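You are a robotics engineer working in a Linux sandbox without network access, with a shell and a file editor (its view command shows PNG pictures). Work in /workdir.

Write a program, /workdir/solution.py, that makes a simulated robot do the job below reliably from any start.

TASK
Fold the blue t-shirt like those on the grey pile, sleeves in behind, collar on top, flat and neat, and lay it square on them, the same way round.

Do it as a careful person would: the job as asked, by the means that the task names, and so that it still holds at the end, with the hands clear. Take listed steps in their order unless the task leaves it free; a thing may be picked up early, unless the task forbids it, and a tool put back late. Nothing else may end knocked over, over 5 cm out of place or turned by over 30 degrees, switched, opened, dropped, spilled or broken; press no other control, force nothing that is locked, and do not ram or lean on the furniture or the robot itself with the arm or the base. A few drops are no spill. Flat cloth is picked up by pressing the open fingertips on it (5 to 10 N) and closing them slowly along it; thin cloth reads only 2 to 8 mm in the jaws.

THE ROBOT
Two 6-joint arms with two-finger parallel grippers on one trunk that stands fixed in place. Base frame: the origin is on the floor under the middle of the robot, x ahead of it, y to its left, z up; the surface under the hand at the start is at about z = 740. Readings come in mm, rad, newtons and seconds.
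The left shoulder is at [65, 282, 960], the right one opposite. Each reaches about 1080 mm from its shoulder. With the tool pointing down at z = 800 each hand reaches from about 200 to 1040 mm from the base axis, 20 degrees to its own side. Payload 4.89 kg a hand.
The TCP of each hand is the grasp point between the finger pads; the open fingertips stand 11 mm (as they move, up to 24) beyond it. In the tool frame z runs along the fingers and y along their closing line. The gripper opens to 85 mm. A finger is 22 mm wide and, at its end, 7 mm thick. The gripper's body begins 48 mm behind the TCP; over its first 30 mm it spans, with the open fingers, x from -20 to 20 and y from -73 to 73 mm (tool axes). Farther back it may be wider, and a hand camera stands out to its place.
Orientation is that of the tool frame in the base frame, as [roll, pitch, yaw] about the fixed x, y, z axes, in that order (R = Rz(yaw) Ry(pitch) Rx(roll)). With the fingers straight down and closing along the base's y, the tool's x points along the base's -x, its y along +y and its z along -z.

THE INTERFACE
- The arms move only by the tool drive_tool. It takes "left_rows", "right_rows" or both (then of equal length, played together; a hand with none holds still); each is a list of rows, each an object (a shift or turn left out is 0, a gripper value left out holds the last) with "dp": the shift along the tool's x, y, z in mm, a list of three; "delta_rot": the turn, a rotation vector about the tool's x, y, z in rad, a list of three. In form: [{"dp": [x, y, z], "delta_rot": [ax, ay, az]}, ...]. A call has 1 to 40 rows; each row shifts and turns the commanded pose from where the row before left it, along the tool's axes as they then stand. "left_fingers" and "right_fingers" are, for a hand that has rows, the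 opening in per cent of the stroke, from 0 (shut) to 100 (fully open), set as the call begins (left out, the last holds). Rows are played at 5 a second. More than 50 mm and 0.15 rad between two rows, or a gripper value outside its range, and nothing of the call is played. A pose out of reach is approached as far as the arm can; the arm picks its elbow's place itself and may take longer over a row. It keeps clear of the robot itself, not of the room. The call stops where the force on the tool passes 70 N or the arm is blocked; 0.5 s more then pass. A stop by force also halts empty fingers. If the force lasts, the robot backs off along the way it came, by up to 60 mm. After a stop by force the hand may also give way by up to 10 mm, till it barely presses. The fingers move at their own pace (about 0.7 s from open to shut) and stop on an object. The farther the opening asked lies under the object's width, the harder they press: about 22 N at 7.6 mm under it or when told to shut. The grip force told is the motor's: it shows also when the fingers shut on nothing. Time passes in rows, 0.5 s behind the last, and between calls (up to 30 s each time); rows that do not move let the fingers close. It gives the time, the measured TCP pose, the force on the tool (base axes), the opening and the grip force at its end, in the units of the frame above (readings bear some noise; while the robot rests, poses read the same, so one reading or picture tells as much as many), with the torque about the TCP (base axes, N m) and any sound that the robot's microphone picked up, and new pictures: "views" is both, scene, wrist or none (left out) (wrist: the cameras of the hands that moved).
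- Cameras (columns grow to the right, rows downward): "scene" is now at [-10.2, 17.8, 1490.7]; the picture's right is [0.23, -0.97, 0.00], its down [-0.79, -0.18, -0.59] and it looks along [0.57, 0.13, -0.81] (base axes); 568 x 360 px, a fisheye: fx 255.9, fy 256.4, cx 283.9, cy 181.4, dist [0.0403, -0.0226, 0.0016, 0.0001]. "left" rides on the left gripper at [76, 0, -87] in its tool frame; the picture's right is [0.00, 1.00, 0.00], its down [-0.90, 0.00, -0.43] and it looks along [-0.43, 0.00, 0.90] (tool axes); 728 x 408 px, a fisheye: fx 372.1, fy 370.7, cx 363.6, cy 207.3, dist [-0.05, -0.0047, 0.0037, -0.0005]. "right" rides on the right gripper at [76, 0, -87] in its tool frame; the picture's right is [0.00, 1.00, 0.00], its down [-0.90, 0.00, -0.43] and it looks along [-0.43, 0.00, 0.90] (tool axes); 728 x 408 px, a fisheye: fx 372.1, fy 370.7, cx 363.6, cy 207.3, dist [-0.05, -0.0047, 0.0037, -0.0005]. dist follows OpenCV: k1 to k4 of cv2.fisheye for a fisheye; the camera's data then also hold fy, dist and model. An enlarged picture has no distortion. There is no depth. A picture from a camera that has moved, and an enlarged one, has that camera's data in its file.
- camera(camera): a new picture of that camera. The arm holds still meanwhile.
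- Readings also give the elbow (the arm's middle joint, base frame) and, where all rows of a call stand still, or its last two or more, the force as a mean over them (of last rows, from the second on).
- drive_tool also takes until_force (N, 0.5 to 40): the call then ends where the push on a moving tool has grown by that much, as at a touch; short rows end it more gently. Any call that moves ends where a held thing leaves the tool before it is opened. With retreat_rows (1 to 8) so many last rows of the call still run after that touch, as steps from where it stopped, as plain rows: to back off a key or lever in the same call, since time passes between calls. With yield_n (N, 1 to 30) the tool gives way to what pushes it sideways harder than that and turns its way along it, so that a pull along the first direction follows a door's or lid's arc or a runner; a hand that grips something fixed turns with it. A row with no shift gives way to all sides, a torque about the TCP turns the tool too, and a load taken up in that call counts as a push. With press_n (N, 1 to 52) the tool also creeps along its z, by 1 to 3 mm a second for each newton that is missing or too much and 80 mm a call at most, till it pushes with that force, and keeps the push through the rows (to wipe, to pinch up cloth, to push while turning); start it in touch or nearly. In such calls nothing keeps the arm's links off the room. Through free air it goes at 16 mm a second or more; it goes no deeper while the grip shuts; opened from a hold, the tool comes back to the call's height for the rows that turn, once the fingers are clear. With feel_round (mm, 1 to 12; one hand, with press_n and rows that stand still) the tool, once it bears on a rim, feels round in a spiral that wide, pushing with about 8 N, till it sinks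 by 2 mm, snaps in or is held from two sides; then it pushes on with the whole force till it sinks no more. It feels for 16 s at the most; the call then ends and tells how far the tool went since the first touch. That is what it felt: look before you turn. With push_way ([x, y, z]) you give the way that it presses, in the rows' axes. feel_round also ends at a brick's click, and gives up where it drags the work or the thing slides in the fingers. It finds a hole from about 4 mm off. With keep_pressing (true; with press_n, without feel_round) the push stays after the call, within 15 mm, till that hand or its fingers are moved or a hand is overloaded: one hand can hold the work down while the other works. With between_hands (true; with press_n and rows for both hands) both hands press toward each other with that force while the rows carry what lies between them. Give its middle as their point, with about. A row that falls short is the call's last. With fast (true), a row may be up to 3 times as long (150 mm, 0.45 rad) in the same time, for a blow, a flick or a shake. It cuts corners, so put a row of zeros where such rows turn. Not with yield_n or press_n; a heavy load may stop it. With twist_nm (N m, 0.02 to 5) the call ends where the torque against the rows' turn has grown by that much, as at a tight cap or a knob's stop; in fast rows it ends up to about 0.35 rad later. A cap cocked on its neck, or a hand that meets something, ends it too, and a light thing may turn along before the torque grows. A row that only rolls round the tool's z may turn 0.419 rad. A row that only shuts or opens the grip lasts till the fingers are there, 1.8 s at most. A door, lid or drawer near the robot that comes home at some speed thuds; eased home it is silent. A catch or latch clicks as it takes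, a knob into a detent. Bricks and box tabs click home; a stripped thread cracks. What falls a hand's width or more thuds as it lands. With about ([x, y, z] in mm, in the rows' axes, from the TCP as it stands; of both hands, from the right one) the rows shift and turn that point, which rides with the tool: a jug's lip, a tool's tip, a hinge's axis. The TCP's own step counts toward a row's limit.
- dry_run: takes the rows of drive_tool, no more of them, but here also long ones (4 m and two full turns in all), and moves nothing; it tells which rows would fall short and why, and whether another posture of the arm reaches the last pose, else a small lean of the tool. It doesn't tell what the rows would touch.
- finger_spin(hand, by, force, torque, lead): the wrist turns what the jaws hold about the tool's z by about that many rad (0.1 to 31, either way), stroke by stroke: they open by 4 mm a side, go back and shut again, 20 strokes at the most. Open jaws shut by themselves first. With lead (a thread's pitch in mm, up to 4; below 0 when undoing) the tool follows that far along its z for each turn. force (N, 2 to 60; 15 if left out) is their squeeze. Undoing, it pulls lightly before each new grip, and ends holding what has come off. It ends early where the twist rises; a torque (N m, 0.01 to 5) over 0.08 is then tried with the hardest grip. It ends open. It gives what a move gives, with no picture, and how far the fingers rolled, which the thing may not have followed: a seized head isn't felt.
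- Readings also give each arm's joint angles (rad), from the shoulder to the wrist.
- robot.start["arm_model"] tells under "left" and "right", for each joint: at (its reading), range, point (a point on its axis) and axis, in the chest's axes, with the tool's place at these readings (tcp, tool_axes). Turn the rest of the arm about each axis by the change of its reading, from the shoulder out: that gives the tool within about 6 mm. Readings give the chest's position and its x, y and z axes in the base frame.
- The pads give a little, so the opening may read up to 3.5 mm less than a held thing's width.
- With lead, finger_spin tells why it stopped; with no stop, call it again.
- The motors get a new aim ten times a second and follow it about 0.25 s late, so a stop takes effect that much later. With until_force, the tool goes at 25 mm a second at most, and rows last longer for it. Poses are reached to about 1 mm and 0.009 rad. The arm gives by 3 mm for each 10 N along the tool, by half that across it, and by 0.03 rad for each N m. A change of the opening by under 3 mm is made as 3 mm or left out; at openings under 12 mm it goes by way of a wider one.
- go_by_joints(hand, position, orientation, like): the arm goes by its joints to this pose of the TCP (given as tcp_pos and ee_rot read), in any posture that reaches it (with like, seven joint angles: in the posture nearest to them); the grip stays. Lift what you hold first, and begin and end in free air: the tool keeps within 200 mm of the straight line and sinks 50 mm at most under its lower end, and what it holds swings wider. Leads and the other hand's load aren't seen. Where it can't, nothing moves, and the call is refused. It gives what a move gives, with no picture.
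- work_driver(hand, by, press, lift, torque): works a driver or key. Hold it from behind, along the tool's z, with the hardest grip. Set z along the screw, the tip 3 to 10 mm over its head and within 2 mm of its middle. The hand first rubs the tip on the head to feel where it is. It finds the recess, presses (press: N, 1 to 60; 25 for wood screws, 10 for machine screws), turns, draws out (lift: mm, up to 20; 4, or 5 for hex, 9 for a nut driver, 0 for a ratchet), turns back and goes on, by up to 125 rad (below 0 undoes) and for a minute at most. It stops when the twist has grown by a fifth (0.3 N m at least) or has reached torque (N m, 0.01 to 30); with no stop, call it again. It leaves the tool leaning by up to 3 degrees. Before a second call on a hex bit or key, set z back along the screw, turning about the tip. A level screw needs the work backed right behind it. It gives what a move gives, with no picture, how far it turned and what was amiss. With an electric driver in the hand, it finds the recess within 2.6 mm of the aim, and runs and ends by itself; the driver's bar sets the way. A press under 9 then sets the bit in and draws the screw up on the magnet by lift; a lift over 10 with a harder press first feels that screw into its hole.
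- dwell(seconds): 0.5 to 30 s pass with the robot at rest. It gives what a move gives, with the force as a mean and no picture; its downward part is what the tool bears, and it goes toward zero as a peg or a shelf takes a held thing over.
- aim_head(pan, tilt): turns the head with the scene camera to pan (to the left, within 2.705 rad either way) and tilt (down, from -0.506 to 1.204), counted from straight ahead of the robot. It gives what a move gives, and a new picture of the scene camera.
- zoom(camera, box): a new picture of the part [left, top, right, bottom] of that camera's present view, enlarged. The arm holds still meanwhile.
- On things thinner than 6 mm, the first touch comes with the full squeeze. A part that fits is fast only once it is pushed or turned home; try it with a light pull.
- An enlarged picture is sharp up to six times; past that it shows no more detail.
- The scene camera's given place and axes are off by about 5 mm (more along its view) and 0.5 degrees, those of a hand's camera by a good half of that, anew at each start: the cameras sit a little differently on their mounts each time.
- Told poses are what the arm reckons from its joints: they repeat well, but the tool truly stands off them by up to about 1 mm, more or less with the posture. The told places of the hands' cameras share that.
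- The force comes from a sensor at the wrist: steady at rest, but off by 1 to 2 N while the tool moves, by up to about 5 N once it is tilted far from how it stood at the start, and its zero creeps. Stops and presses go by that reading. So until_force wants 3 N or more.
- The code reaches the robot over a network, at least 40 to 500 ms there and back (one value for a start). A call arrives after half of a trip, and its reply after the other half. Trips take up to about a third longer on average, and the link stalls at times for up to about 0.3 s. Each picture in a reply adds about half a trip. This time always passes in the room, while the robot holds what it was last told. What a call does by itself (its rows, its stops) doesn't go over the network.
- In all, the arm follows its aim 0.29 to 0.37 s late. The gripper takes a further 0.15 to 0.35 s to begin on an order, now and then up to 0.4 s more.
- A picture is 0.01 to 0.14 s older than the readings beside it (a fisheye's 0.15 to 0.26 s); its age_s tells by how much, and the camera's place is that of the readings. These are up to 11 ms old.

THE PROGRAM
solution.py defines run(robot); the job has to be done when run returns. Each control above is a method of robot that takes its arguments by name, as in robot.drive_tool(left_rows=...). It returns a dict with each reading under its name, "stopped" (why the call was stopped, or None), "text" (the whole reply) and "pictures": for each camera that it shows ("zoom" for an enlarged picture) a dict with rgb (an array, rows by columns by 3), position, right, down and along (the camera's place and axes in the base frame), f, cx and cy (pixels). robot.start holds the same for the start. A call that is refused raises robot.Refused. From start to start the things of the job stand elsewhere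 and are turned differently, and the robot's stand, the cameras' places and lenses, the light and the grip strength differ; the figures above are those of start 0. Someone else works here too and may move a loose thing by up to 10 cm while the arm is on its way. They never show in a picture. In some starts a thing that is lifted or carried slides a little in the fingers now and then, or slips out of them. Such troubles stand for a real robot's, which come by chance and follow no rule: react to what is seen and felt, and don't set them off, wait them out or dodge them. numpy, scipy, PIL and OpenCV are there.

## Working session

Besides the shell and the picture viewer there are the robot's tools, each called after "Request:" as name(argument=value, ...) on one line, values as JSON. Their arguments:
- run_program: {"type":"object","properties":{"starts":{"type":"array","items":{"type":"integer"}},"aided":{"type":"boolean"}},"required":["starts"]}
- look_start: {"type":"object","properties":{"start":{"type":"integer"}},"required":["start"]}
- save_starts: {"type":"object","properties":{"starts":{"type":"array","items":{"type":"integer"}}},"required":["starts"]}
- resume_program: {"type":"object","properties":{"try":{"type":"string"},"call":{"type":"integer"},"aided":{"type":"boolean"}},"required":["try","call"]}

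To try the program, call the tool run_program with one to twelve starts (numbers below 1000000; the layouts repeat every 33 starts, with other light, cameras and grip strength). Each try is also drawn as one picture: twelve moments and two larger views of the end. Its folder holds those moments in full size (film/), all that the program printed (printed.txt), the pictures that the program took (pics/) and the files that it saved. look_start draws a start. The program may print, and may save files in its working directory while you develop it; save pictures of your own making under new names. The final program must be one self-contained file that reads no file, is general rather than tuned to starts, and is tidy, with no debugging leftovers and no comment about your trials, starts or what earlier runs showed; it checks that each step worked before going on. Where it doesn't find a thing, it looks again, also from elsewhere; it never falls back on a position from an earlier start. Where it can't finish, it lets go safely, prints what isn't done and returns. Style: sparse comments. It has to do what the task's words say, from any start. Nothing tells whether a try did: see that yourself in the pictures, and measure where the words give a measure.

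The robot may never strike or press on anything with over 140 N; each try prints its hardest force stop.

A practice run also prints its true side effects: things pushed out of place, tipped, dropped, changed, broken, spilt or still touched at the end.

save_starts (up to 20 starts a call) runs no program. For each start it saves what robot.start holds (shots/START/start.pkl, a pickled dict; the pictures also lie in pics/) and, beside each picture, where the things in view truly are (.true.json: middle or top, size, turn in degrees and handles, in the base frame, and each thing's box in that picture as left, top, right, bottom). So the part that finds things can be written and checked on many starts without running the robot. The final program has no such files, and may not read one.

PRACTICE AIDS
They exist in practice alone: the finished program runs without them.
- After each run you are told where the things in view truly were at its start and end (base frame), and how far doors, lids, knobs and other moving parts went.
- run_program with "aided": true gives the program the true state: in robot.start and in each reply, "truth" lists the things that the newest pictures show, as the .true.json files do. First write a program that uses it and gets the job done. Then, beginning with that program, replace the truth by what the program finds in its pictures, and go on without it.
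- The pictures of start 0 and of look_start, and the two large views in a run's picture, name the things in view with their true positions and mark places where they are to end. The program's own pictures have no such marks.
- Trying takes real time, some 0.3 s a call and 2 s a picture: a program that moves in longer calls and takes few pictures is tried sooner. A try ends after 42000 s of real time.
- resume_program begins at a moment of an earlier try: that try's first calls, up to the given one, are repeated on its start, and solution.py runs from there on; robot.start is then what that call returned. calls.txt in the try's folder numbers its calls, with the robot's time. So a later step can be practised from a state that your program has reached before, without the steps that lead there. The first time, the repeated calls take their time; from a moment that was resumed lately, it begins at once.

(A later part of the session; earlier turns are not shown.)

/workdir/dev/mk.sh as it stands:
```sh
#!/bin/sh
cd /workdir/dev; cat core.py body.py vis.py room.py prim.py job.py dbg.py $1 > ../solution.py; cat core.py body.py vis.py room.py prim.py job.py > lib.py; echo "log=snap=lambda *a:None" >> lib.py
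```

```bash
cd /workdir/dev; wc -l *.py mk.sh; cat core.py body.py
```

```text
   103 body.py
    42 chain.py
   118 core.py
    44 dbg.py
    23 e2.py
    64 e3.py
    11 e4.py
    25 e5.py
   108 fake.py
   284 job.py
   983 lib.py
    13 mont.py
    13 plans.py
   137 prim.py
   100 room.py
    18 tools.py
   240 vis.py
    62 x1.py
     2 mk.sh
  2390 total
import cv2
import numpy as np
from scipy import ndimage, spatial
from scipy.spatial.transform import Rotation

HANDS = ("left", "right")
SIDE = {"left": 1.0, "right": -1.0}
UP = np.array([0.0, 0.0, 1.0])
TABLE, PILE_TOP, TUB_TOP = 740.0, 779.0, 815.0
WIDTH, FOLDED = 286.0, 372.0


def unit(v):
    v = np.asarray(v, float)
    return v / max(np.linalg.norm(v), 1e-9)


def heading(v):
    return float(np.arctan2(v[1], v[0]))


def way(angle):
    return np.array([np.cos(angle), np.sin(angle)])


def across(v):
    return np.array([-v[1], v[0]])


def spun(points, angle):
    return np.asarray(points) @ np.array([way(angle), across(way(angle))])


def wrap(angle):
    return (angle + np.pi) % (2 * np.pi) - np.pi


def at(xy, z):
    return np.array([xy[0], xy[1], z], float)


def turn(vector):
    return cv2.Rodrigues(np.asarray(vector, float))[0]


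def turn_between(a, b):
    return Rotation.from_matrix(a.T @ b).as_rotvec()


def other(hand):
    return "right" if hand == "left" else "left"


def tool(yaw, lean=0.0, toward=0.0):
    """Fingers down, closing across the heading yaw, then leant so that they point to the heading toward."""
    upright = turn(UP * yaw) @ np.diag([-1.0, 1.0, -1.0])
    return turn(at(way(toward - np.pi / 2), 0) * lean) @ upright


class Arm:
    """Closed-form kinematics of one arm, elbow up."""

    UPPER, FORE, OFFSET, WRIST, HAND = 425.0, 392.2, 134.0, 100.0, 242.0

    def __init__(self, hand, start):
        model = start["arm_model"][hand]
        self.side = SIDE[hand]
        self.base = np.array(model["point"][0]) + np.array(start["chest position"])
        self.range = np.array(model["range"])[[0, 1, 3, 4, 5, 6]] + [0.08, -0.08]
        # Folded any tighter, the arm meets its own base.
        self.range[1, 0], self.range[2, 1] = -0.75, 2.68

    def bearing(self, p):
        d = np.asarray(p)[:2] - self.base[:2]
        return heading(d) + self.side * np.arcsin(min(1.0, self.OFFSET / np.linalg.norm(d)))

    def solve(self, p, R):
        """Joint angles and the stretch that is left (mm, below 0 out of reach)."""
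        z = R[:, 2]
        wrist = p - self.HAND * z
        psi = self.bearing(wrist)
        e, n = at(way(psi), 0), at(way(psi + np.pi / 2), 0)
        a = unit(np.cross(z, n))
        phi = np.arctan2(-a[2], a @ e)
        v = wrist - self.WRIST * a - self.base
        r, h = v @ e, v[2]
        span = np.hypot(r, h)
        c = (span**2 - self.UPPER**2 - self.FORE**2) / (2 * self.UPPER * self.FORE)
        elbow = np.arccos(np.clip(c, -1, 1))
        shoulder = np.arctan2(r, h) - np.arctan2(self.FORE * np.sin(elbow), self.UPPER + self.FORE * np.cos(elbow))
        swing = np.arccos(np.clip(-self.side * (z @ n), -1, 1))
        roll = self.side * np.arctan2(np.cross(a, -R[:, 0]) @ -z, a @ -R[:, 0])
        q = np.array([-self.side * psi, shoulder, elbow, shoulder + elbow - phi, swing, roll])
        return q, self.UPPER + self.FORE - span

    def reaches(self, p, R, spare=12.0):
        q, stretch = self.solve(p, R)
        inside = np.all(q > self.range[:, 0]) and np.all(q < self.range[:, 1])
        return bool(inside and stretch > spare and abs(np.sin(q[4])) > 0.25)


    def balls(self, p, R):
        """Centres and radii of balls that cover the arm from the upper arm to the gripper's body."""
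        q, _ = self.solve(p, R)
        psi = -self.side * q[0]
        e, inward = at(way(psi), 0), -self.side * at(way(psi + np.pi / 2), 0)
        elbow = self.base + self.UPPER * (np.sin(q[1]) * e + np.cos(q[1]) * UP)
        wrist = p - self.HAND * R[:, 2]
        a = unit(np.cross(R[:, 2], -self.side * inward))
        knuckle = wrist - self.WRIST * a
        fore = knuckle - self.OFFSET * inward
        links = [(self.base, self.base + 160 * inward, 70), (self.base + 138 * inward, elbow + 138 * inward, 48),
                 (elbow - 10 * inward, elbow + 160 * inward, 66),
                 (elbow, fore, 44), (fore - 20 * inward, knuckle, 46), (knuckle - 25 * a, wrist, 46),
                 (wrist - 25 * R[:, 2], p - 125 * R[:, 2], 46), (p + R @ [0, -20, -85], p + R @ [0, 20, -85], 42),
                 (p + R @ [76, -8, -105], p + R @ [76, 8, -105], 32), (p + R @ [0, -36, -36], p + R @ [0, 36, -36], 19)]
        steps = [np.linspace(a, b, 2 + int(np.linalg.norm(b - a) / 45)) for a, b, _ in links]
        return np.vstack(steps), np.concatenate([np.full(len(s), link[2]) for s, link in zip(steps, links)])


def pose(p, yaw, lean=0.0, toward=0.0):
    """A hand's pose as x, y, z, yaw and the lean vector, which blend linearly along a path."""
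    return np.array([p[0], p[1], p[2], yaw, *(lean * way(toward))], float)


def frame(v):
    return tool(v[3], np.hypot(v[4], v[5]), heading(v[4:]))


def tip_length(opening):
    """How far the fingertips stand beyond the TCP."""
    return 57.0 * np.cos(np.arcsin(opening / 114.0 - 0.1045)) - 32.7


def tipped(tip, yaw, lean=0.0, toward=0.0, opening=5.0):
    """The pose that has the fingertips at tip."""
    v = pose(tip, yaw, lean, toward)
    v[:3] -= tip_length(opening) * frame(v)[:, 2]
    return v


def raised(poses, by):
    return {h: v + [0, 0, by, 0, 0, 0] for h, v in poses.items()}


class Body:
    def __init__(self, robot):
        self.robot = robot
        self.state = robot.start
        self.arms = {h: Arm(h, robot.start) for h in HANDS}
        self.now = {h: self.measured(h, 0.0) for h in HANDS}

    def read(self, hand, name):
        return np.array(self.state[f"{hand}_{name}"], float)

    def measured(self, hand, near_yaw):
        R = Rotation.from_euler("xyz", self.read(hand, "ee_rot")).as_matrix()
        lean, toward = np.arccos(np.clip(-R[2, 2], -1, 1)), heading(R[:, 2])
        rest = R @ tool(0.0, lean, toward).T
        yaw = Rotation.from_matrix(rest).as_rotvec() @ -R[:, 2]
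        return pose(self.read(hand, "tcp_pos"), near_yaw + wrap(yaw - near_yaw), lean, toward)

    def reaches(self, hand, v, spare=12.0):
        return self.arms[hand].reaches(v[:3], frame(v), spare)

    def balls(self, hand, v):
        return self.arms[hand].balls(v[:3], frame(v))

    def gap(self, poses):
        (a, ra), (b, rb) = (self.balls(h, poses[h]) for h in HANDS)
        return float(np.min(spatial.distance.cdist(a, b) - ra[:, None] - rb))

    def tip(self, hand):
        return self.now[hand][:3] + tip_length(5.0) * frame(self.now[hand])[:, 2]

    def rows(self, hand, path):
        p = self.read(hand, "tcp_pos")
        R = Rotation.from_euler("xyz", self.read(hand, "ee_rot")).as_matrix()
        rows = []
        for v in path:
            R1 = frame(v)
            rows.append({"dp": (R.T @ (v[:3] - p)).tolist(), "delta_rot": turn_between(R, R1).tolist()})
            p, R = v[:3], R1
        return rows

    def play(self, paths, **options):
        """Runs one pose a row; returns whether all rows were played."""
        count = len(next(iter(paths.values())))
        for first in range(0, count, 40):
            rows = {h + "_rows": self.rows(h, path[first:first + 40]) for h, path in paths.items()}
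            fast = any(np.linalg.norm(r["dp"]) > 49 or np.linalg.norm(r["delta_rot"]) > 0.148
                       for each in rows.values() for r in each)
            extra = dict(options, fast=True) if fast else dict(options)
            if first + 40 < count:
                extra.pop("views", None)
            self.state = self.robot.drive_tool(**rows, **extra)
            for h, path in paths.items():
                aim = path[min(first + 40, count) - 1]
                seen = self.measured(h, aim[3])
                self.now[h] = aim.copy() if np.linalg.norm(seen[:3] - aim[:3]) < 3 else seen
            if self.state["stopped"]:
                return False
        return True

    def paths(self, legs, start=None):
        """Each leg maps hands to poses and may set its own speed (mm/s) or number of rows."""
        hands = [h for h in HANDS if any(h in leg for leg in legs)]
        last = {h: (start or self.now)[h] for h in hands}
        paths = {h: [] for h in hands}
        for leg in legs:
            step = leg.get("speed", 600) / 5
            goal = {h: np.asarray(leg.get(h, last[h]), float) for h in hands}
            count = leg.get("rows", 1)
            for h in hands:
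                d = goal[h] - last[h]
                swing = (abs(d[3]) + np.hypot(d[4], d[5])) / np.clip(step / 300, 0.13, 0.4)
                count = max(count, int(np.ceil(max(np.linalg.norm(d[:3]) / step, swing))))
            for h in hands:
                paths[h] += [last[h] + (goal[h] - last[h]) * (i + 1) / count for i in range(count)]
            last = goal
        return paths
```

```bash
cd /workdir/dev; cat vis.py room.py
```

```text
def project(picture, points):
    """Pixel coordinates of base-frame points, and which of them the picture shows."""
    d = np.asarray(points, np.float32) - np.asarray(picture["position"], np.float32)
    x, y, z = (d @ np.asarray(picture[k], np.float32) for k in ("right", "down", "along"))
    if picture.get("model") == "fisheye":
        r = np.maximum(np.hypot(x, y), 1e-6)
        t = np.arctan2(r, z)
        k1, k2, k3, k4 = (float(k) for k in picture["dist"])
        t2 = t * t
        scale = t * (1 + t2 * (k1 + t2 * (k2 + t2 * (k3 + t2 * k4)))) / r
        ahead = t < 1.0
    else:
        scale = 1 / np.maximum(z, 1.0)
        ahead = z > 1
    u = float(picture["cx"]) + float(picture["f"]) * x * scale
    v = float(picture["cy"]) + float(picture.get("fy", picture["f"])) * y * scale
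    rows, columns = picture["rgb"].shape[:2]
    return u, v, ahead & (u > 1) & (v > 1) & (u < columns - 2) & (v < rows - 2)


def disc(radius):
    size = 2 * max(1, int(round(radius))) + 1
    return cv2.getStructuringElement(cv2.MORPH_ELLIPSE, (size, size))


class Plan:
    """A picture seen from straight above on the plane of height z; rows run along x, columns along y."""

    def __init__(self, picture, low, high, z, cell=2.0, balls=None):
        self.low, self.cell, self.z = np.array(low, float), cell, z
        xs, ys = (np.arange(low[i], high[i], cell, dtype=np.float32) for i in (0, 1))
        self.xy = np.stack(np.meshgrid(xs, ys, indexing="ij"), -1)
        points = np.dstack([self.xy, np.full(self.xy.shape[:2], z, np.float32)])
        u, v, self.seen = project(picture, points)
        if balls is not None:
            rays = points[::4, ::4] - np.asarray(picture["position"], np.float32)
            rays /= np.linalg.norm(rays, axis=2, keepdims=True)
            to = (balls[0] - picture["position"]).astype(np.float32)
            touch = np.sqrt(np.maximum((to**2).sum(1) - (balls[1] + 8)**2, 0))
            hidden = (rays @ to.T > touch).any(2)
            self.seen &= ~hidden.repeat(4, 0).repeat(4, 1)[:len(xs), :len(ys)]
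        self.rgb = cv2.remap(picture["rgb"], u, v, cv2.INTER_LINEAR)
        logs = np.log(cv2.GaussianBlur(self.rgb.astype(np.float32), (0, 0), 1.0) + 4)
        yellow = (logs[..., 0] + logs[..., 1]) / 2 - logs[..., 2]
        self.light = logs[..., 1] - (np.percentile(logs[..., 1][self.seen], 88) if self.seen.any() else 0)
        counts, edges = np.histogram(yellow[self.seen & (self.light > -0.35)], 120, (-0.3, 0.9))
        # Yellowness against the table top: about -0.2 on the grey shirts and -0.5 on the blue one.
        self.tint = np.where(self.seen, yellow - edges[np.argmax(ndimage.gaussian_filter1d(counts * 1.0, 1.5))], 0)

    def index(self, xy):
        return (np.asarray(xy) - self.low) / self.cell

    def read(self, layer, xy):
        index = np.moveaxis(self.index(xy), -1, 0)
        values = ndimage.map_coordinates(layer, index.reshape(2, -1), order=1, mode="nearest", output=float)
        return values.reshape(index.shape[1:])

    def patch(self, mask, thin, least):
        """The largest connected part of the mask, without threads and holes, if it has the least area."""
        labels, count = ndimage.label(cv2.morphologyEx(mask.astype(np.uint8), cv2.MORPH_OPEN, disc(thin / self.cell)))
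        sizes = np.bincount(labels.ravel())[1:]
        if not count or sizes.max() * self.cell**2 < least:
            return None
        return ndimage.binary_fill_holes(labels == 1 + np.argmax(sizes))

    def blue(self, least=8000):
        core = (self.tint < -0.33) & (self.light < -0.3)
        rim = cv2.dilate(core.astype(np.uint8), disc(8 / self.cell)).astype(bool) & (self.tint < -0.25)
        mask = self.patch(rim, 3, least)
        return None if mask is None else Shape(self, mask)

    def grey(self):
        mask = self.patch((self.tint < -0.1) & (self.tint > -0.28) & (self.light < -0.3), 9, 15000)
        return None if mask is None else Shape(self, mask)

    def distance(self, mask):
        """Signed distance from the mask."""
        out, inside = (cv2.distanceTransform(m.astype(np.uint8), cv2.DIST_L2, 5) for m in (~mask, mask))
        return np.minimum(out - inside, 1000) * self.cell


def resampled(polygon, step):
    """Points and outward normals at even steps round a polygon."""
    ring = np.vstack([polygon, polygon[:1]])
    if np.sum(ring[:-1, 0] * ring[1:, 1] - ring[1:, 0] * ring[:-1, 1]) < 0:
        ring = ring[::-1]
    run = np.r_[0, np.cumsum(np.linalg.norm(np.diff(ring, axis=0), axis=1))]
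    points = np.stack([np.interp(np.arange(0, run[-1], step), run, ring[:, i]) for i in (0, 1)], 1)
    tangents = np.roll(points, -2, 0) - np.roll(points, 2, 0)
    return points, tangents[:, ::-1] * [1, -1] / np.maximum(np.linalg.norm(tangents, axis=1, keepdims=True), 1e-6)


class Shape:
    """A silhouette on a plan, with those parts of its outline that are real edges."""

    STEP = 4.0

    def __init__(self, plan, mask):
        self.plan, self.mask = plan, mask
        self.inside = plan.xy[mask]
        self.area, self.centre = mask.sum() * plan.cell**2, self.inside.mean(0)
        ring = max(cv2.findContours(mask.astype(np.uint8), cv2.RETR_EXTERNAL, cv2.CHAIN_APPROX_NONE)[0], key=len)
        ring = ndimage.gaussian_filter1d(ring[:, 0, ::-1] * plan.cell + plan.low, 1.2, axis=0, mode="wrap")
        points, normals = resampled(ring, self.STEP)
        real = plan.read(np.pad(plan.seen[2:-2, 2:-2], 2).astype(np.float32), points + 6 * normals) > 0.99
        self.points, self.normals = (points + plan.cell / 2 * normals)[real], normals[real]

    def sharpness(self, points, radius=50):
        kernel = disc(radius / self.plan.cell).astype(np.float32)
        return 1 - 2 * self.plan.read(cv2.filter2D(self.mask.astype(np.float32), -1, kernel / kernel.sum()), points)

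    def inward(self, tip, radius=50):
        return unit(self.inside[np.linalg.norm(self.inside - tip, axis=1) < radius].mean(0) - tip)

    def edge(self, xy, direction, within=45):
        """How far beyond xy the edge that faces the direction lies; nan where there is none."""
        d = self.points - xy
        near = (np.abs(d @ across(direction)) < 9) & (np.abs(d @ direction) < within) & (self.normals @ direction > 0.3)
        return float(np.median(d[near] @ direction)) if near.any() else np.nan


def votes(model, normals, weights, shape, angle, cell=8.0):
    """The shift at which most of the turned model lies on the outline, and its count."""
    i, j = np.nonzero(spun(normals, angle) @ shape.normals[::2].T > 0.97)
    if not len(i):
        return 0.0, np.zeros(2)
    shifts = shape.points[::2][j] - spun(model, angle)[i]
    low = shifts.min(0)
    bins = ((shifts - low) / cell).astype(int)
    size = bins.max(0) + 1
    counts = np.bincount(bins[:, 0] * size[1] + bins[:, 1], weights[i], minlength=size.prod()).reshape(size).astype(np.float32)
    counts = cv2.GaussianBlur(counts, (0, 0), 0.9, borderType=cv2.BORDER_CONSTANT)
    return float(counts.max()), low + (np.array(np.unravel_index(counts.argmax(), counts.shape)) + 0.5) * cell


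def settle(model, normals, shape, shift, angle, turning=True):
    """Draws the model onto the outline; gives its shift, its angle and each point's distance from it."""
    tree = spatial.cKDTree(np.hstack([shape.points, 25 * shape.normals]))
    for scale in (16, 12, 9, 7, 5, 5, 5):
        p, n = spun(model, angle), spun(normals, angle)
        gap, j = tree.query(np.hstack([p + shift, 25 * n]))
        weight = 1 / (1 + (gap / scale)**2)**2
        rows = np.c_[n, turning * (p[:, 0] * n[:, 1] - p[:, 1] * n[:, 0]) / 300]
        miss = np.sum((shape.points[j] - p - shift) * n, axis=1)
        step = np.linalg.solve(rows.T * weight @ rows + 3 * np.eye(3), rows.T @ (weight * miss))
        shift, angle = shift + step[:2], angle + step[2] / 300
    return shift, angle, tree.query(np.hstack([spun(model, angle) + shift, 25 * spun(normals, angle)]))[0]


def first_rim(coords, profile, seed, direction):
    """Where the table's wooden rim first shows on a tint profile, going out from the seed."""
    order = np.flatnonzero(direction * (coords - seed) > 0)[::direction]
    rise = profile[order] - ndimage.median_filter(profile[order], 25, origin=12, mode="nearest")
    hits = np.flatnonzero((rise > 0.04) & (profile[order] > 0.04))
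    return float(coords[order[hits[0]]]) + 12 * direction if len(hits) else None


def table_edges(plan, seed):
    xs, ys = plan.xy[:, 0, 0], plan.xy[0, :, 1]
    band = np.percentile(plan.tint[:, np.abs(ys - seed[1]) < 400], 70, axis=1)
    return first_rim(xs, band, seed[0], -1), first_rim(xs, band, seed[0], 1)


class Folded:
    """A folded shirt's middle, the direction of its collar end, its width and its length."""

    def __init__(self, shape):
        turns = np.exp(4j * np.arctan2(shape.normals[:, 1], shape.normals[:, 0]))
        mean = turns.mean()
        for _ in range(2):
            mean = turns[np.abs(np.angle(turns / mean)) < 0.9].mean()
        axes = [way(np.angle(mean) / 4 + k * np.pi / 2) for k in range(4)]
        ends = [self.extent(shape, a) for a in axes]
        centre = axes[0] * (ends[0] - ends[2]) / 2 + axes[1] * (ends[1] - ends[3]) / 2
        first = int(ends[1] + ends[3] > ends[0] + ends[2])
        necks = {k: self.neck(shape, centre, axes[k]) for k in (first, first + 2)}
        k = max(necks, key=necks.get)
        self.collar, self.notch, self.shape = axes[k], necks[k], shape
        self.width = ends[k - 1] + ends[k - 3]
        # The neck points stand out beyond the rest of the collar end.
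        top, bottom = ends[k] + 17, -ends[k - 2]
        self.length = top - bottom
        self.centre = centre + self.collar * ((top + bottom) / 2 - centre @ self.collar)

    @staticmethod
    def extent(shape, axis):
        facing = shape.normals @ axis > 0.8
        return float(np.median(shape.points[facing] @ axis)) if facing.any() else float(np.max(shape.points @ axis))

    @staticmethod
    def neck(shape, centre, axis):
        along, aside = (shape.points - centre) @ axis, np.abs((shape.points - centre) @ across(axis))
        middle, points, shoulders = (along[(aside >= a) & (aside < b)].max(initial=0) for a, b in ((0, 25), (55, 95), (115, 135)))
        return points - (middle + shoulders) / 2

    def at(self, aside, along):
        return self.centre + np.multiply.outer(along, self.collar) + np.multiply.outer(aside, across(self.collar))


# Half of the flat shirt's outline: down from the neck points, and aside from its middle.
HALF = np.array([[24, 0], [22, 25], [15, 52], [0, 75], [22, 100], [58, 205], [159, 370], [298, 298], [281, 252], [690, 245], [690, 0]], float)
OUTLINE = np.vstack([HALF, HALF[-2:0:-1] * [1, -1]])
LENGTH = HALF[-1, 0]


class Pattern:
    """The flat shirt's outline, laid on a silhouette where it fits best."""

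    MODEL, NORMALS = resampled(OUTLINE, 6.0)
    # The neck and the sleeves' ends tell more than the long straight edges do.
    WEIGHTS = np.select([MODEL[:, 0] < 32, np.abs(MODEL[:, 1]) > 260, MODEL[:, 0] < 290], [3.0, 1.6, 1.0], 0.6)

    def __init__(self, shape, guess=None):
        self.shape = shape
        if guess is None:
            angles = np.radians(np.arange(0, 360, 3))
            found = [votes(self.MODEL[::2], self.NORMALS[::2], self.WEIGHTS[::2], shape, a) for a in angles]
            counts = np.array([f[0] for f in found])
            peaks = np.flatnonzero(counts == ndimage.maximum_filter1d(counts, 5, mode="wrap"))
            guesses = [(found[k][1], angles[k]) for k in peaks[np.argsort(-counts[peaks])][:8]]
        else:
            guesses = [(guess.origin, guess.angle)]
        fits = [settle(self.MODEL, self.NORMALS, shape, *g) for g in guesses]
        self.origin, self.angle, self.gaps = max(fits, key=self.merit)
        self.down = way(self.angle)

    def merit(self, fit):
        sample = spun(self.shape.inside[::len(self.shape.inside) // 300 + 1] - fit[0], -fit[1])
        outside = np.mean([cv2.pointPolygonTest(OUTLINE.astype(np.float32), tuple(map(float, p)), True) < -15 for p in sample])
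        return np.average(fit[2] < 11, weights=self.WEIGHTS) - 0.5 * outside

    def at(self, down, aside):
        return self.origin + spun(np.stack(np.broadcast_arrays(down, aside), -1), self.angle)

    def share(self, down=(-9, 999), aside=(-999, 999), within=12):
        """How much of that part of the outline shows in the silhouette."""
        d, a = self.MODEL.T
        return float(np.mean(self.gaps[(d > down[0]) & (d < down[1]) & (a > min(aside)) & (a < max(aside))] < within))


    """A step did not go as planned, and a new look has to decide what comes next."""


class Hopeless(Exception):
    """The job cannot be finished."""


class Room:
    """What the head camera tells about the table and the things on it."""

    def __init__(self, robot, body):
        self.robot, self.body = robot, body
        self.error = np.zeros(2)
        self.near = self.far = self.pile = self.plan = None

    def picture(self, reply, camera="scene"):
        picture = reply["pictures"][camera]
        return dict(picture, position=np.asarray(picture["position"], float) + at(self.error, 0))

    def hidden(self):
        return tuple(map(np.concatenate, zip(*(self.body.balls(h, self.body.now[h]) for h in HANDS))))

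    def survey(self):
        """Finds the blue shirt, turns the head to it and finds the table's edges."""
        pan = self.robot.start["head pan, tilt"][0]
        for pan in (pan, 0.0, -0.6, 0.6):
            scene = self.picture(self.robot.aim_head(pan=float(pan), tilt=0.87))
            shirt = Plan(scene, (150, -1300), (1350, 1300), TABLE, 4.0, self.hidden()).blue()
            if shirt is None:
                continue
            pan = heading(shirt.centre + [100, -30])
            scene = self.picture(self.robot.aim_head(pan=float(pan), tilt=0.87))
            self.middle = float(shirt.centre[1])
            plan = Plan(scene, (100, self.middle - 600), (1350, self.middle + 600), TABLE, 4.0, self.hidden())
            self.near, self.far = table_edges(plan, shirt.centre)
            if self.near is not None and self.far is not None and self.far - self.near > 450:
                return scene
        raise Hopeless("the blue shirt or the table was not found")

    def whole(self, z):
        return Plan(self.scene, (self.near, self.middle - 950), (self.far + 30, self.middle + 950), z, 4.0, self.hidden())

    def close(self, points, z, margin=70):
        """An enlarged plan of the place that the points cover."""
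        low, high = points.min(0) - margin, points.max(0) + margin
        ring = points[cv2.convexHull(points.astype(np.float32), returnPoints=False)[:, 0]]
        ring = (ring[:, None] + margin * way(np.arange(8) * np.pi / 4).T).reshape(-1, 2)
        u, v, _ = project(self.scene, np.c_[ring, np.full(len(ring), z)])
        rows, columns = self.scene["rgb"].shape[:2]
        box = [max(0, u.min()), max(0, v.min()), min(columns - 1, u.max()), min(rows - 1, v.max())]
        self.zoom = self.picture(self.robot.zoom(camera="scene", box=[int(c) for c in box]), "zoom")
        return Plan(self.zoom, (max(low[0], self.near), low[1]), high, z, 2.0, self.hidden())

    def update(self, scene):
        self.scene = scene
        plan = self.plan = self.whole(PILE_TOP - 17)
        grey = plan.grey()
        if grey is not None:
            pile = Folded(grey)
            if abs(pile.width - WIDTH) < 45 and abs(pile.length - FOLDED) < 55 and grey.area > 0.8 * WIDTH * FOLDED:
                self.pile = pile
        pile = np.zeros(plan.seen.shape, np.uint8) if grey is None else grey.mask.astype(np.uint8)
        if self.pile is not None:
            corners = self.pile.at(np.array([1, 1, -1, -1]) * WIDTH / 2, np.array([1, -1, -1, 1]) * (FOLDED / 2 - 8))
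            cv2.fillConvexPoly(pile, plan.index(corners)[:, ::-1].round().astype(np.int32), 1)
        self.from_pile = plan.distance(pile > 0)
        high = self.whole(TUB_TOP - 5)
        cloth = cv2.dilate((high.tint < -0.13).astype(np.uint8) & (high.light < -0.4), disc(7)) > 0
        other = (ndimage.uniform_filter(high.tint, 3) < -0.036) & ~cloth & (high.xy[..., 0] < self.far - 125)
        other = cv2.morphologyEx(other.astype(np.uint8), cv2.MORPH_OPEN, disc(7))
        # The wall shows through behind the tub, so its far part is taken as continued.
        other = ndimage.maximum_filter1d(other, 21, axis=0, origin=10)
        self.from_other = plan.distance(other > 0) - 10

    def clearance(self, xy):
        return np.minimum(self.plan.read(self.from_pile, xy), self.plan.read(self.from_other, xy))

    def ground(self, xy):
        return PILE_TOP if self.plan.read(self.from_pile, xy) < 0 else TABLE

    def off_walls(self, centres, radii, margin=8.0):
        if self.far is None:
            return True
        x, y = centres[:, 0], centres[:, 1]
        right = min(-600.0, (self.middle - 450 if self.pile is None else self.pile.centre[1]) - 260)
        return not np.any((x + radii > self.far - margin) | ((y - radii < right + margin) & (x > 250)))

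    def clear(self, centres, radii):
        """Whether the balls keep off the walls, the table and what stands on it."""
        under = centres[:, 2] - radii
        if not self.off_walls(centres, radii, 18.0) or under.min() < TABLE + 2:
            return False
        for layer, top in ((self.from_pile, PILE_TOP + 4), (self.from_other, TUB_TOP + 4)):
            low = under < top
            if low.any() and np.any(self.plan.read(layer, centres[low, :2]) < radii[low]):
                return False
        return True
```

```bash
cd /workdir/dev; cat prim.py
```

```text
class Hands:
    """Moves of one hand or both, checked against the reach, the room and each other."""

    PARKED = {"left": pose([420, 380, 1270], 0.0), "right": pose([380, -330, 1270], 0.0)}
    HOVER = 210.0

    def __init__(self, robot):
        self.robot = robot
        self.body = Body(robot)
        self.room = Room(robot, self.body)
        self.holding = set()
        self.doubts = 0

    def fits(self, hand, v, spare=12.0):
        return self.body.reaches(hand, v, spare) and self.room.clear(*self.body.balls(hand, v))

    def free(self, paths):
        poses = [dict(zip(paths, each)) for each in zip(*paths.values())]
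        return all(all(self.fits(h, v, 2.0) for h, v in p.items()) and (len(p) < 2 or self.body.gap(p) > 6) for p in poses)

    def held(self, hand, tip, yaw, least=0.0):
        """The pose for the fingertips at tip that leans least, outward or inward."""
        toward = self.body.arms[hand].bearing(tip)
        for lean in (*np.arange(least, 1.25, 0.1), *-np.arange(0.1 - least, 0.75, 0.1)):
            v = tipped(tip, yaw, lean, toward)
            if self.fits(hand, v):
                return v
        return None

    def pinching(self, hand, xy, line, slack=0.0, prefer=None, opening=42.0, above=5.0):
        """The poses over and on xy for fingers that close along the heading line, give or take slack."""
        own = self.body.arms[hand].bearing(xy)
        prefer = own + 0.4 * SIDE[hand] if prefer is None else prefer
        ground = self.room.ground(xy)
        options = []
        for off in np.arange(-6, 7) * 0.26:
            for yaw in own + wrap(line + off + np.array([-0.5, 0.5]) * np.pi - own):
                if abs(off) <= slack and abs(yaw - own) < 2.5:
                    options += [(abs(off) + 0.8 * abs(lean) + 0.2 * abs(yaw - prefer), yaw, lean) for lean in np.arange(-6, 7) * 0.12]
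        for _, yaw, lean in sorted(options):
            v = tipped(at(xy, ground + above + 11 * abs(np.sin(lean))), yaw, lean, yaw, opening)
            fingers = xy + np.outer([-1, 1], across(way(yaw))) * (opening / 2 + 4)
            if not self.fits(hand, v, 8.0) or not self.fits(hand, v + [0, 0, 50, 0, 0, 0], 2.0):
                continue
            if fingers[:, 0].min() < self.room.near + 4 or (ground == TABLE and self.room.clearance(fingers).min() < 12):
                continue
            hover = self.held(hand, at(xy, ground + self.HOVER), yaw)
            if hover is not None:
                return hover, v
        return None

    def go(self, *legs, **options):
        b = self.body
        paths = b.paths(legs)
        if len(paths) == 1:
            self.make_way(paths)
        if not all(self.room.off_walls(*b.balls(h, v), 0.0) for h, path in paths.items() for v in path):
            raise Again("the way is not clear")
        if not b.play(paths, **options) and "until_force" not in options:
            raise Again(b.state["stopped"])
        if any(b.read(h, "gripper_width") < 0.7 for h in self.holding):
            raise Again("the shirt slipped from the fingers")

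    def make_way(self, paths):
        b = self.body
        (hand, path), = paths.items()
        idle = other(hand)
        for out in (0, 120, 240, 360):
            v = b.now[idle] + [0, out * SIDE[idle], out / 4, 0, 0, 0]
            if min(b.gap({hand: p, idle: v}) for p in path) > 35:
                break
        if out and idle not in self.holding and self.fits(idle, v):
            b.play(b.paths([{idle: v}]))

    def park(self, *legs, **options):
        """Takes both hands out of the head camera's view; returns its picture."""
        self.body.play(self.body.paths([*legs, self.PARKED]), views="scene", **options)
        return self.room.picture(self.body.state)

    def pinch(self, poses, shape, radius, opening=42.0):
        """Pinches the cloth after checking its place with the hand cameras; returns the fingertips' places."""
        b = self.body
        self.go({h: p[0] for h, p in poses.items()}, {"rows": 1}, views="wrist", **{h + "_fingers": opening / 0.85 for h in poses})
        low, shifts = {h: p[1].copy() for h, p in poses.items()}, []
        for h, v in low.items():
            shift = self.misplaced(b.state["pictures"][h], shape, v[:2], radius)
            if shift is not None:
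                v[:2] += shift
                shifts.append(shift)
        self.doubts = self.doubts + 1 if len(shifts) < len(low) else 0
        if self.doubts == 1:
            raise Again("the shirt is not where it was seen")
        if shifts and radius > 150:
            self.room.error += np.mean(shifts, 0)
        self.go(raised(low, 50), dict(raised(low, 20), speed=300), dict(low, speed=120))
        self.go(dict(low, rows=3), press_n=V['press'])
        self.holding = set(low)
        self.go(dict({h: b.now[h] for h in low}, rows=4), press_n=V['press'], **{h + "_fingers": 0 for h in low})
        return {h: b.tip(h)[:2] for h in low}

    @staticmethod
    def misplaced(picture, shape, xy, radius):
        """By how much the cloth round xy lies off its silhouette, as a hand camera sees it; None if it differs."""
        clear_of_fingers = dict(picture, rgb=picture["rgb"][:int(0.56 * len(picture["rgb"]))])
        seen = Plan(clear_of_fingers, xy - radius, xy + radius, shape.plan.z).blue(500)
        if seen is None or len(seen.points) < 12:
            return None
        shift, _, gaps = settle(seen.points, seen.normals, shape, np.zeros(2), 0.0, turning=False)
        log('   reg', -shift, len(gaps), np.mean(gaps < 9).round(2))
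        return -shift if np.mean(gaps < 9) > 0.45 and np.linalg.norm(shift) < 30 else None

    def legs(self, yaws, *ways):
        """Turns (fingertip places, height, twist, leg options) into legs; None if one is out of reach."""
        legs = []
        for places, height, twist, options in ways:
            leg = {h: self.held(h, at(xy, TABLE + height), yaws[h] + twist) for h, xy in places.items()}
            if any(v is None for v in leg.values()):
                return None
            legs.append(dict(leg, **options))
        return legs

    def let_go(self, opening=32.0):
        here = {h: self.body.now[h] for h in self.holding}
        self.holding = set()
        up = {h: self.lifted(h, v, 130) for h, v in here.items()}
        return self.park(dict(here, rows=3), dict(raised(here, 30), speed=150), up, **{h + "_fingers": opening / 0.85 for h in here})

    def lifted(self, hand, v, by):
        """The pose that much higher, drawn in where it would be out of reach."""
        inward = -way(self.body.arms[hand].bearing(v))
        for back in range(0, 200, 20):
            up = v + [*(back * inward), by, 0, 0, 0]
            if self.body.reaches(hand, up, 4.0):
                return up
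        return v + [0, 0, by, 0, 0, 0]
```

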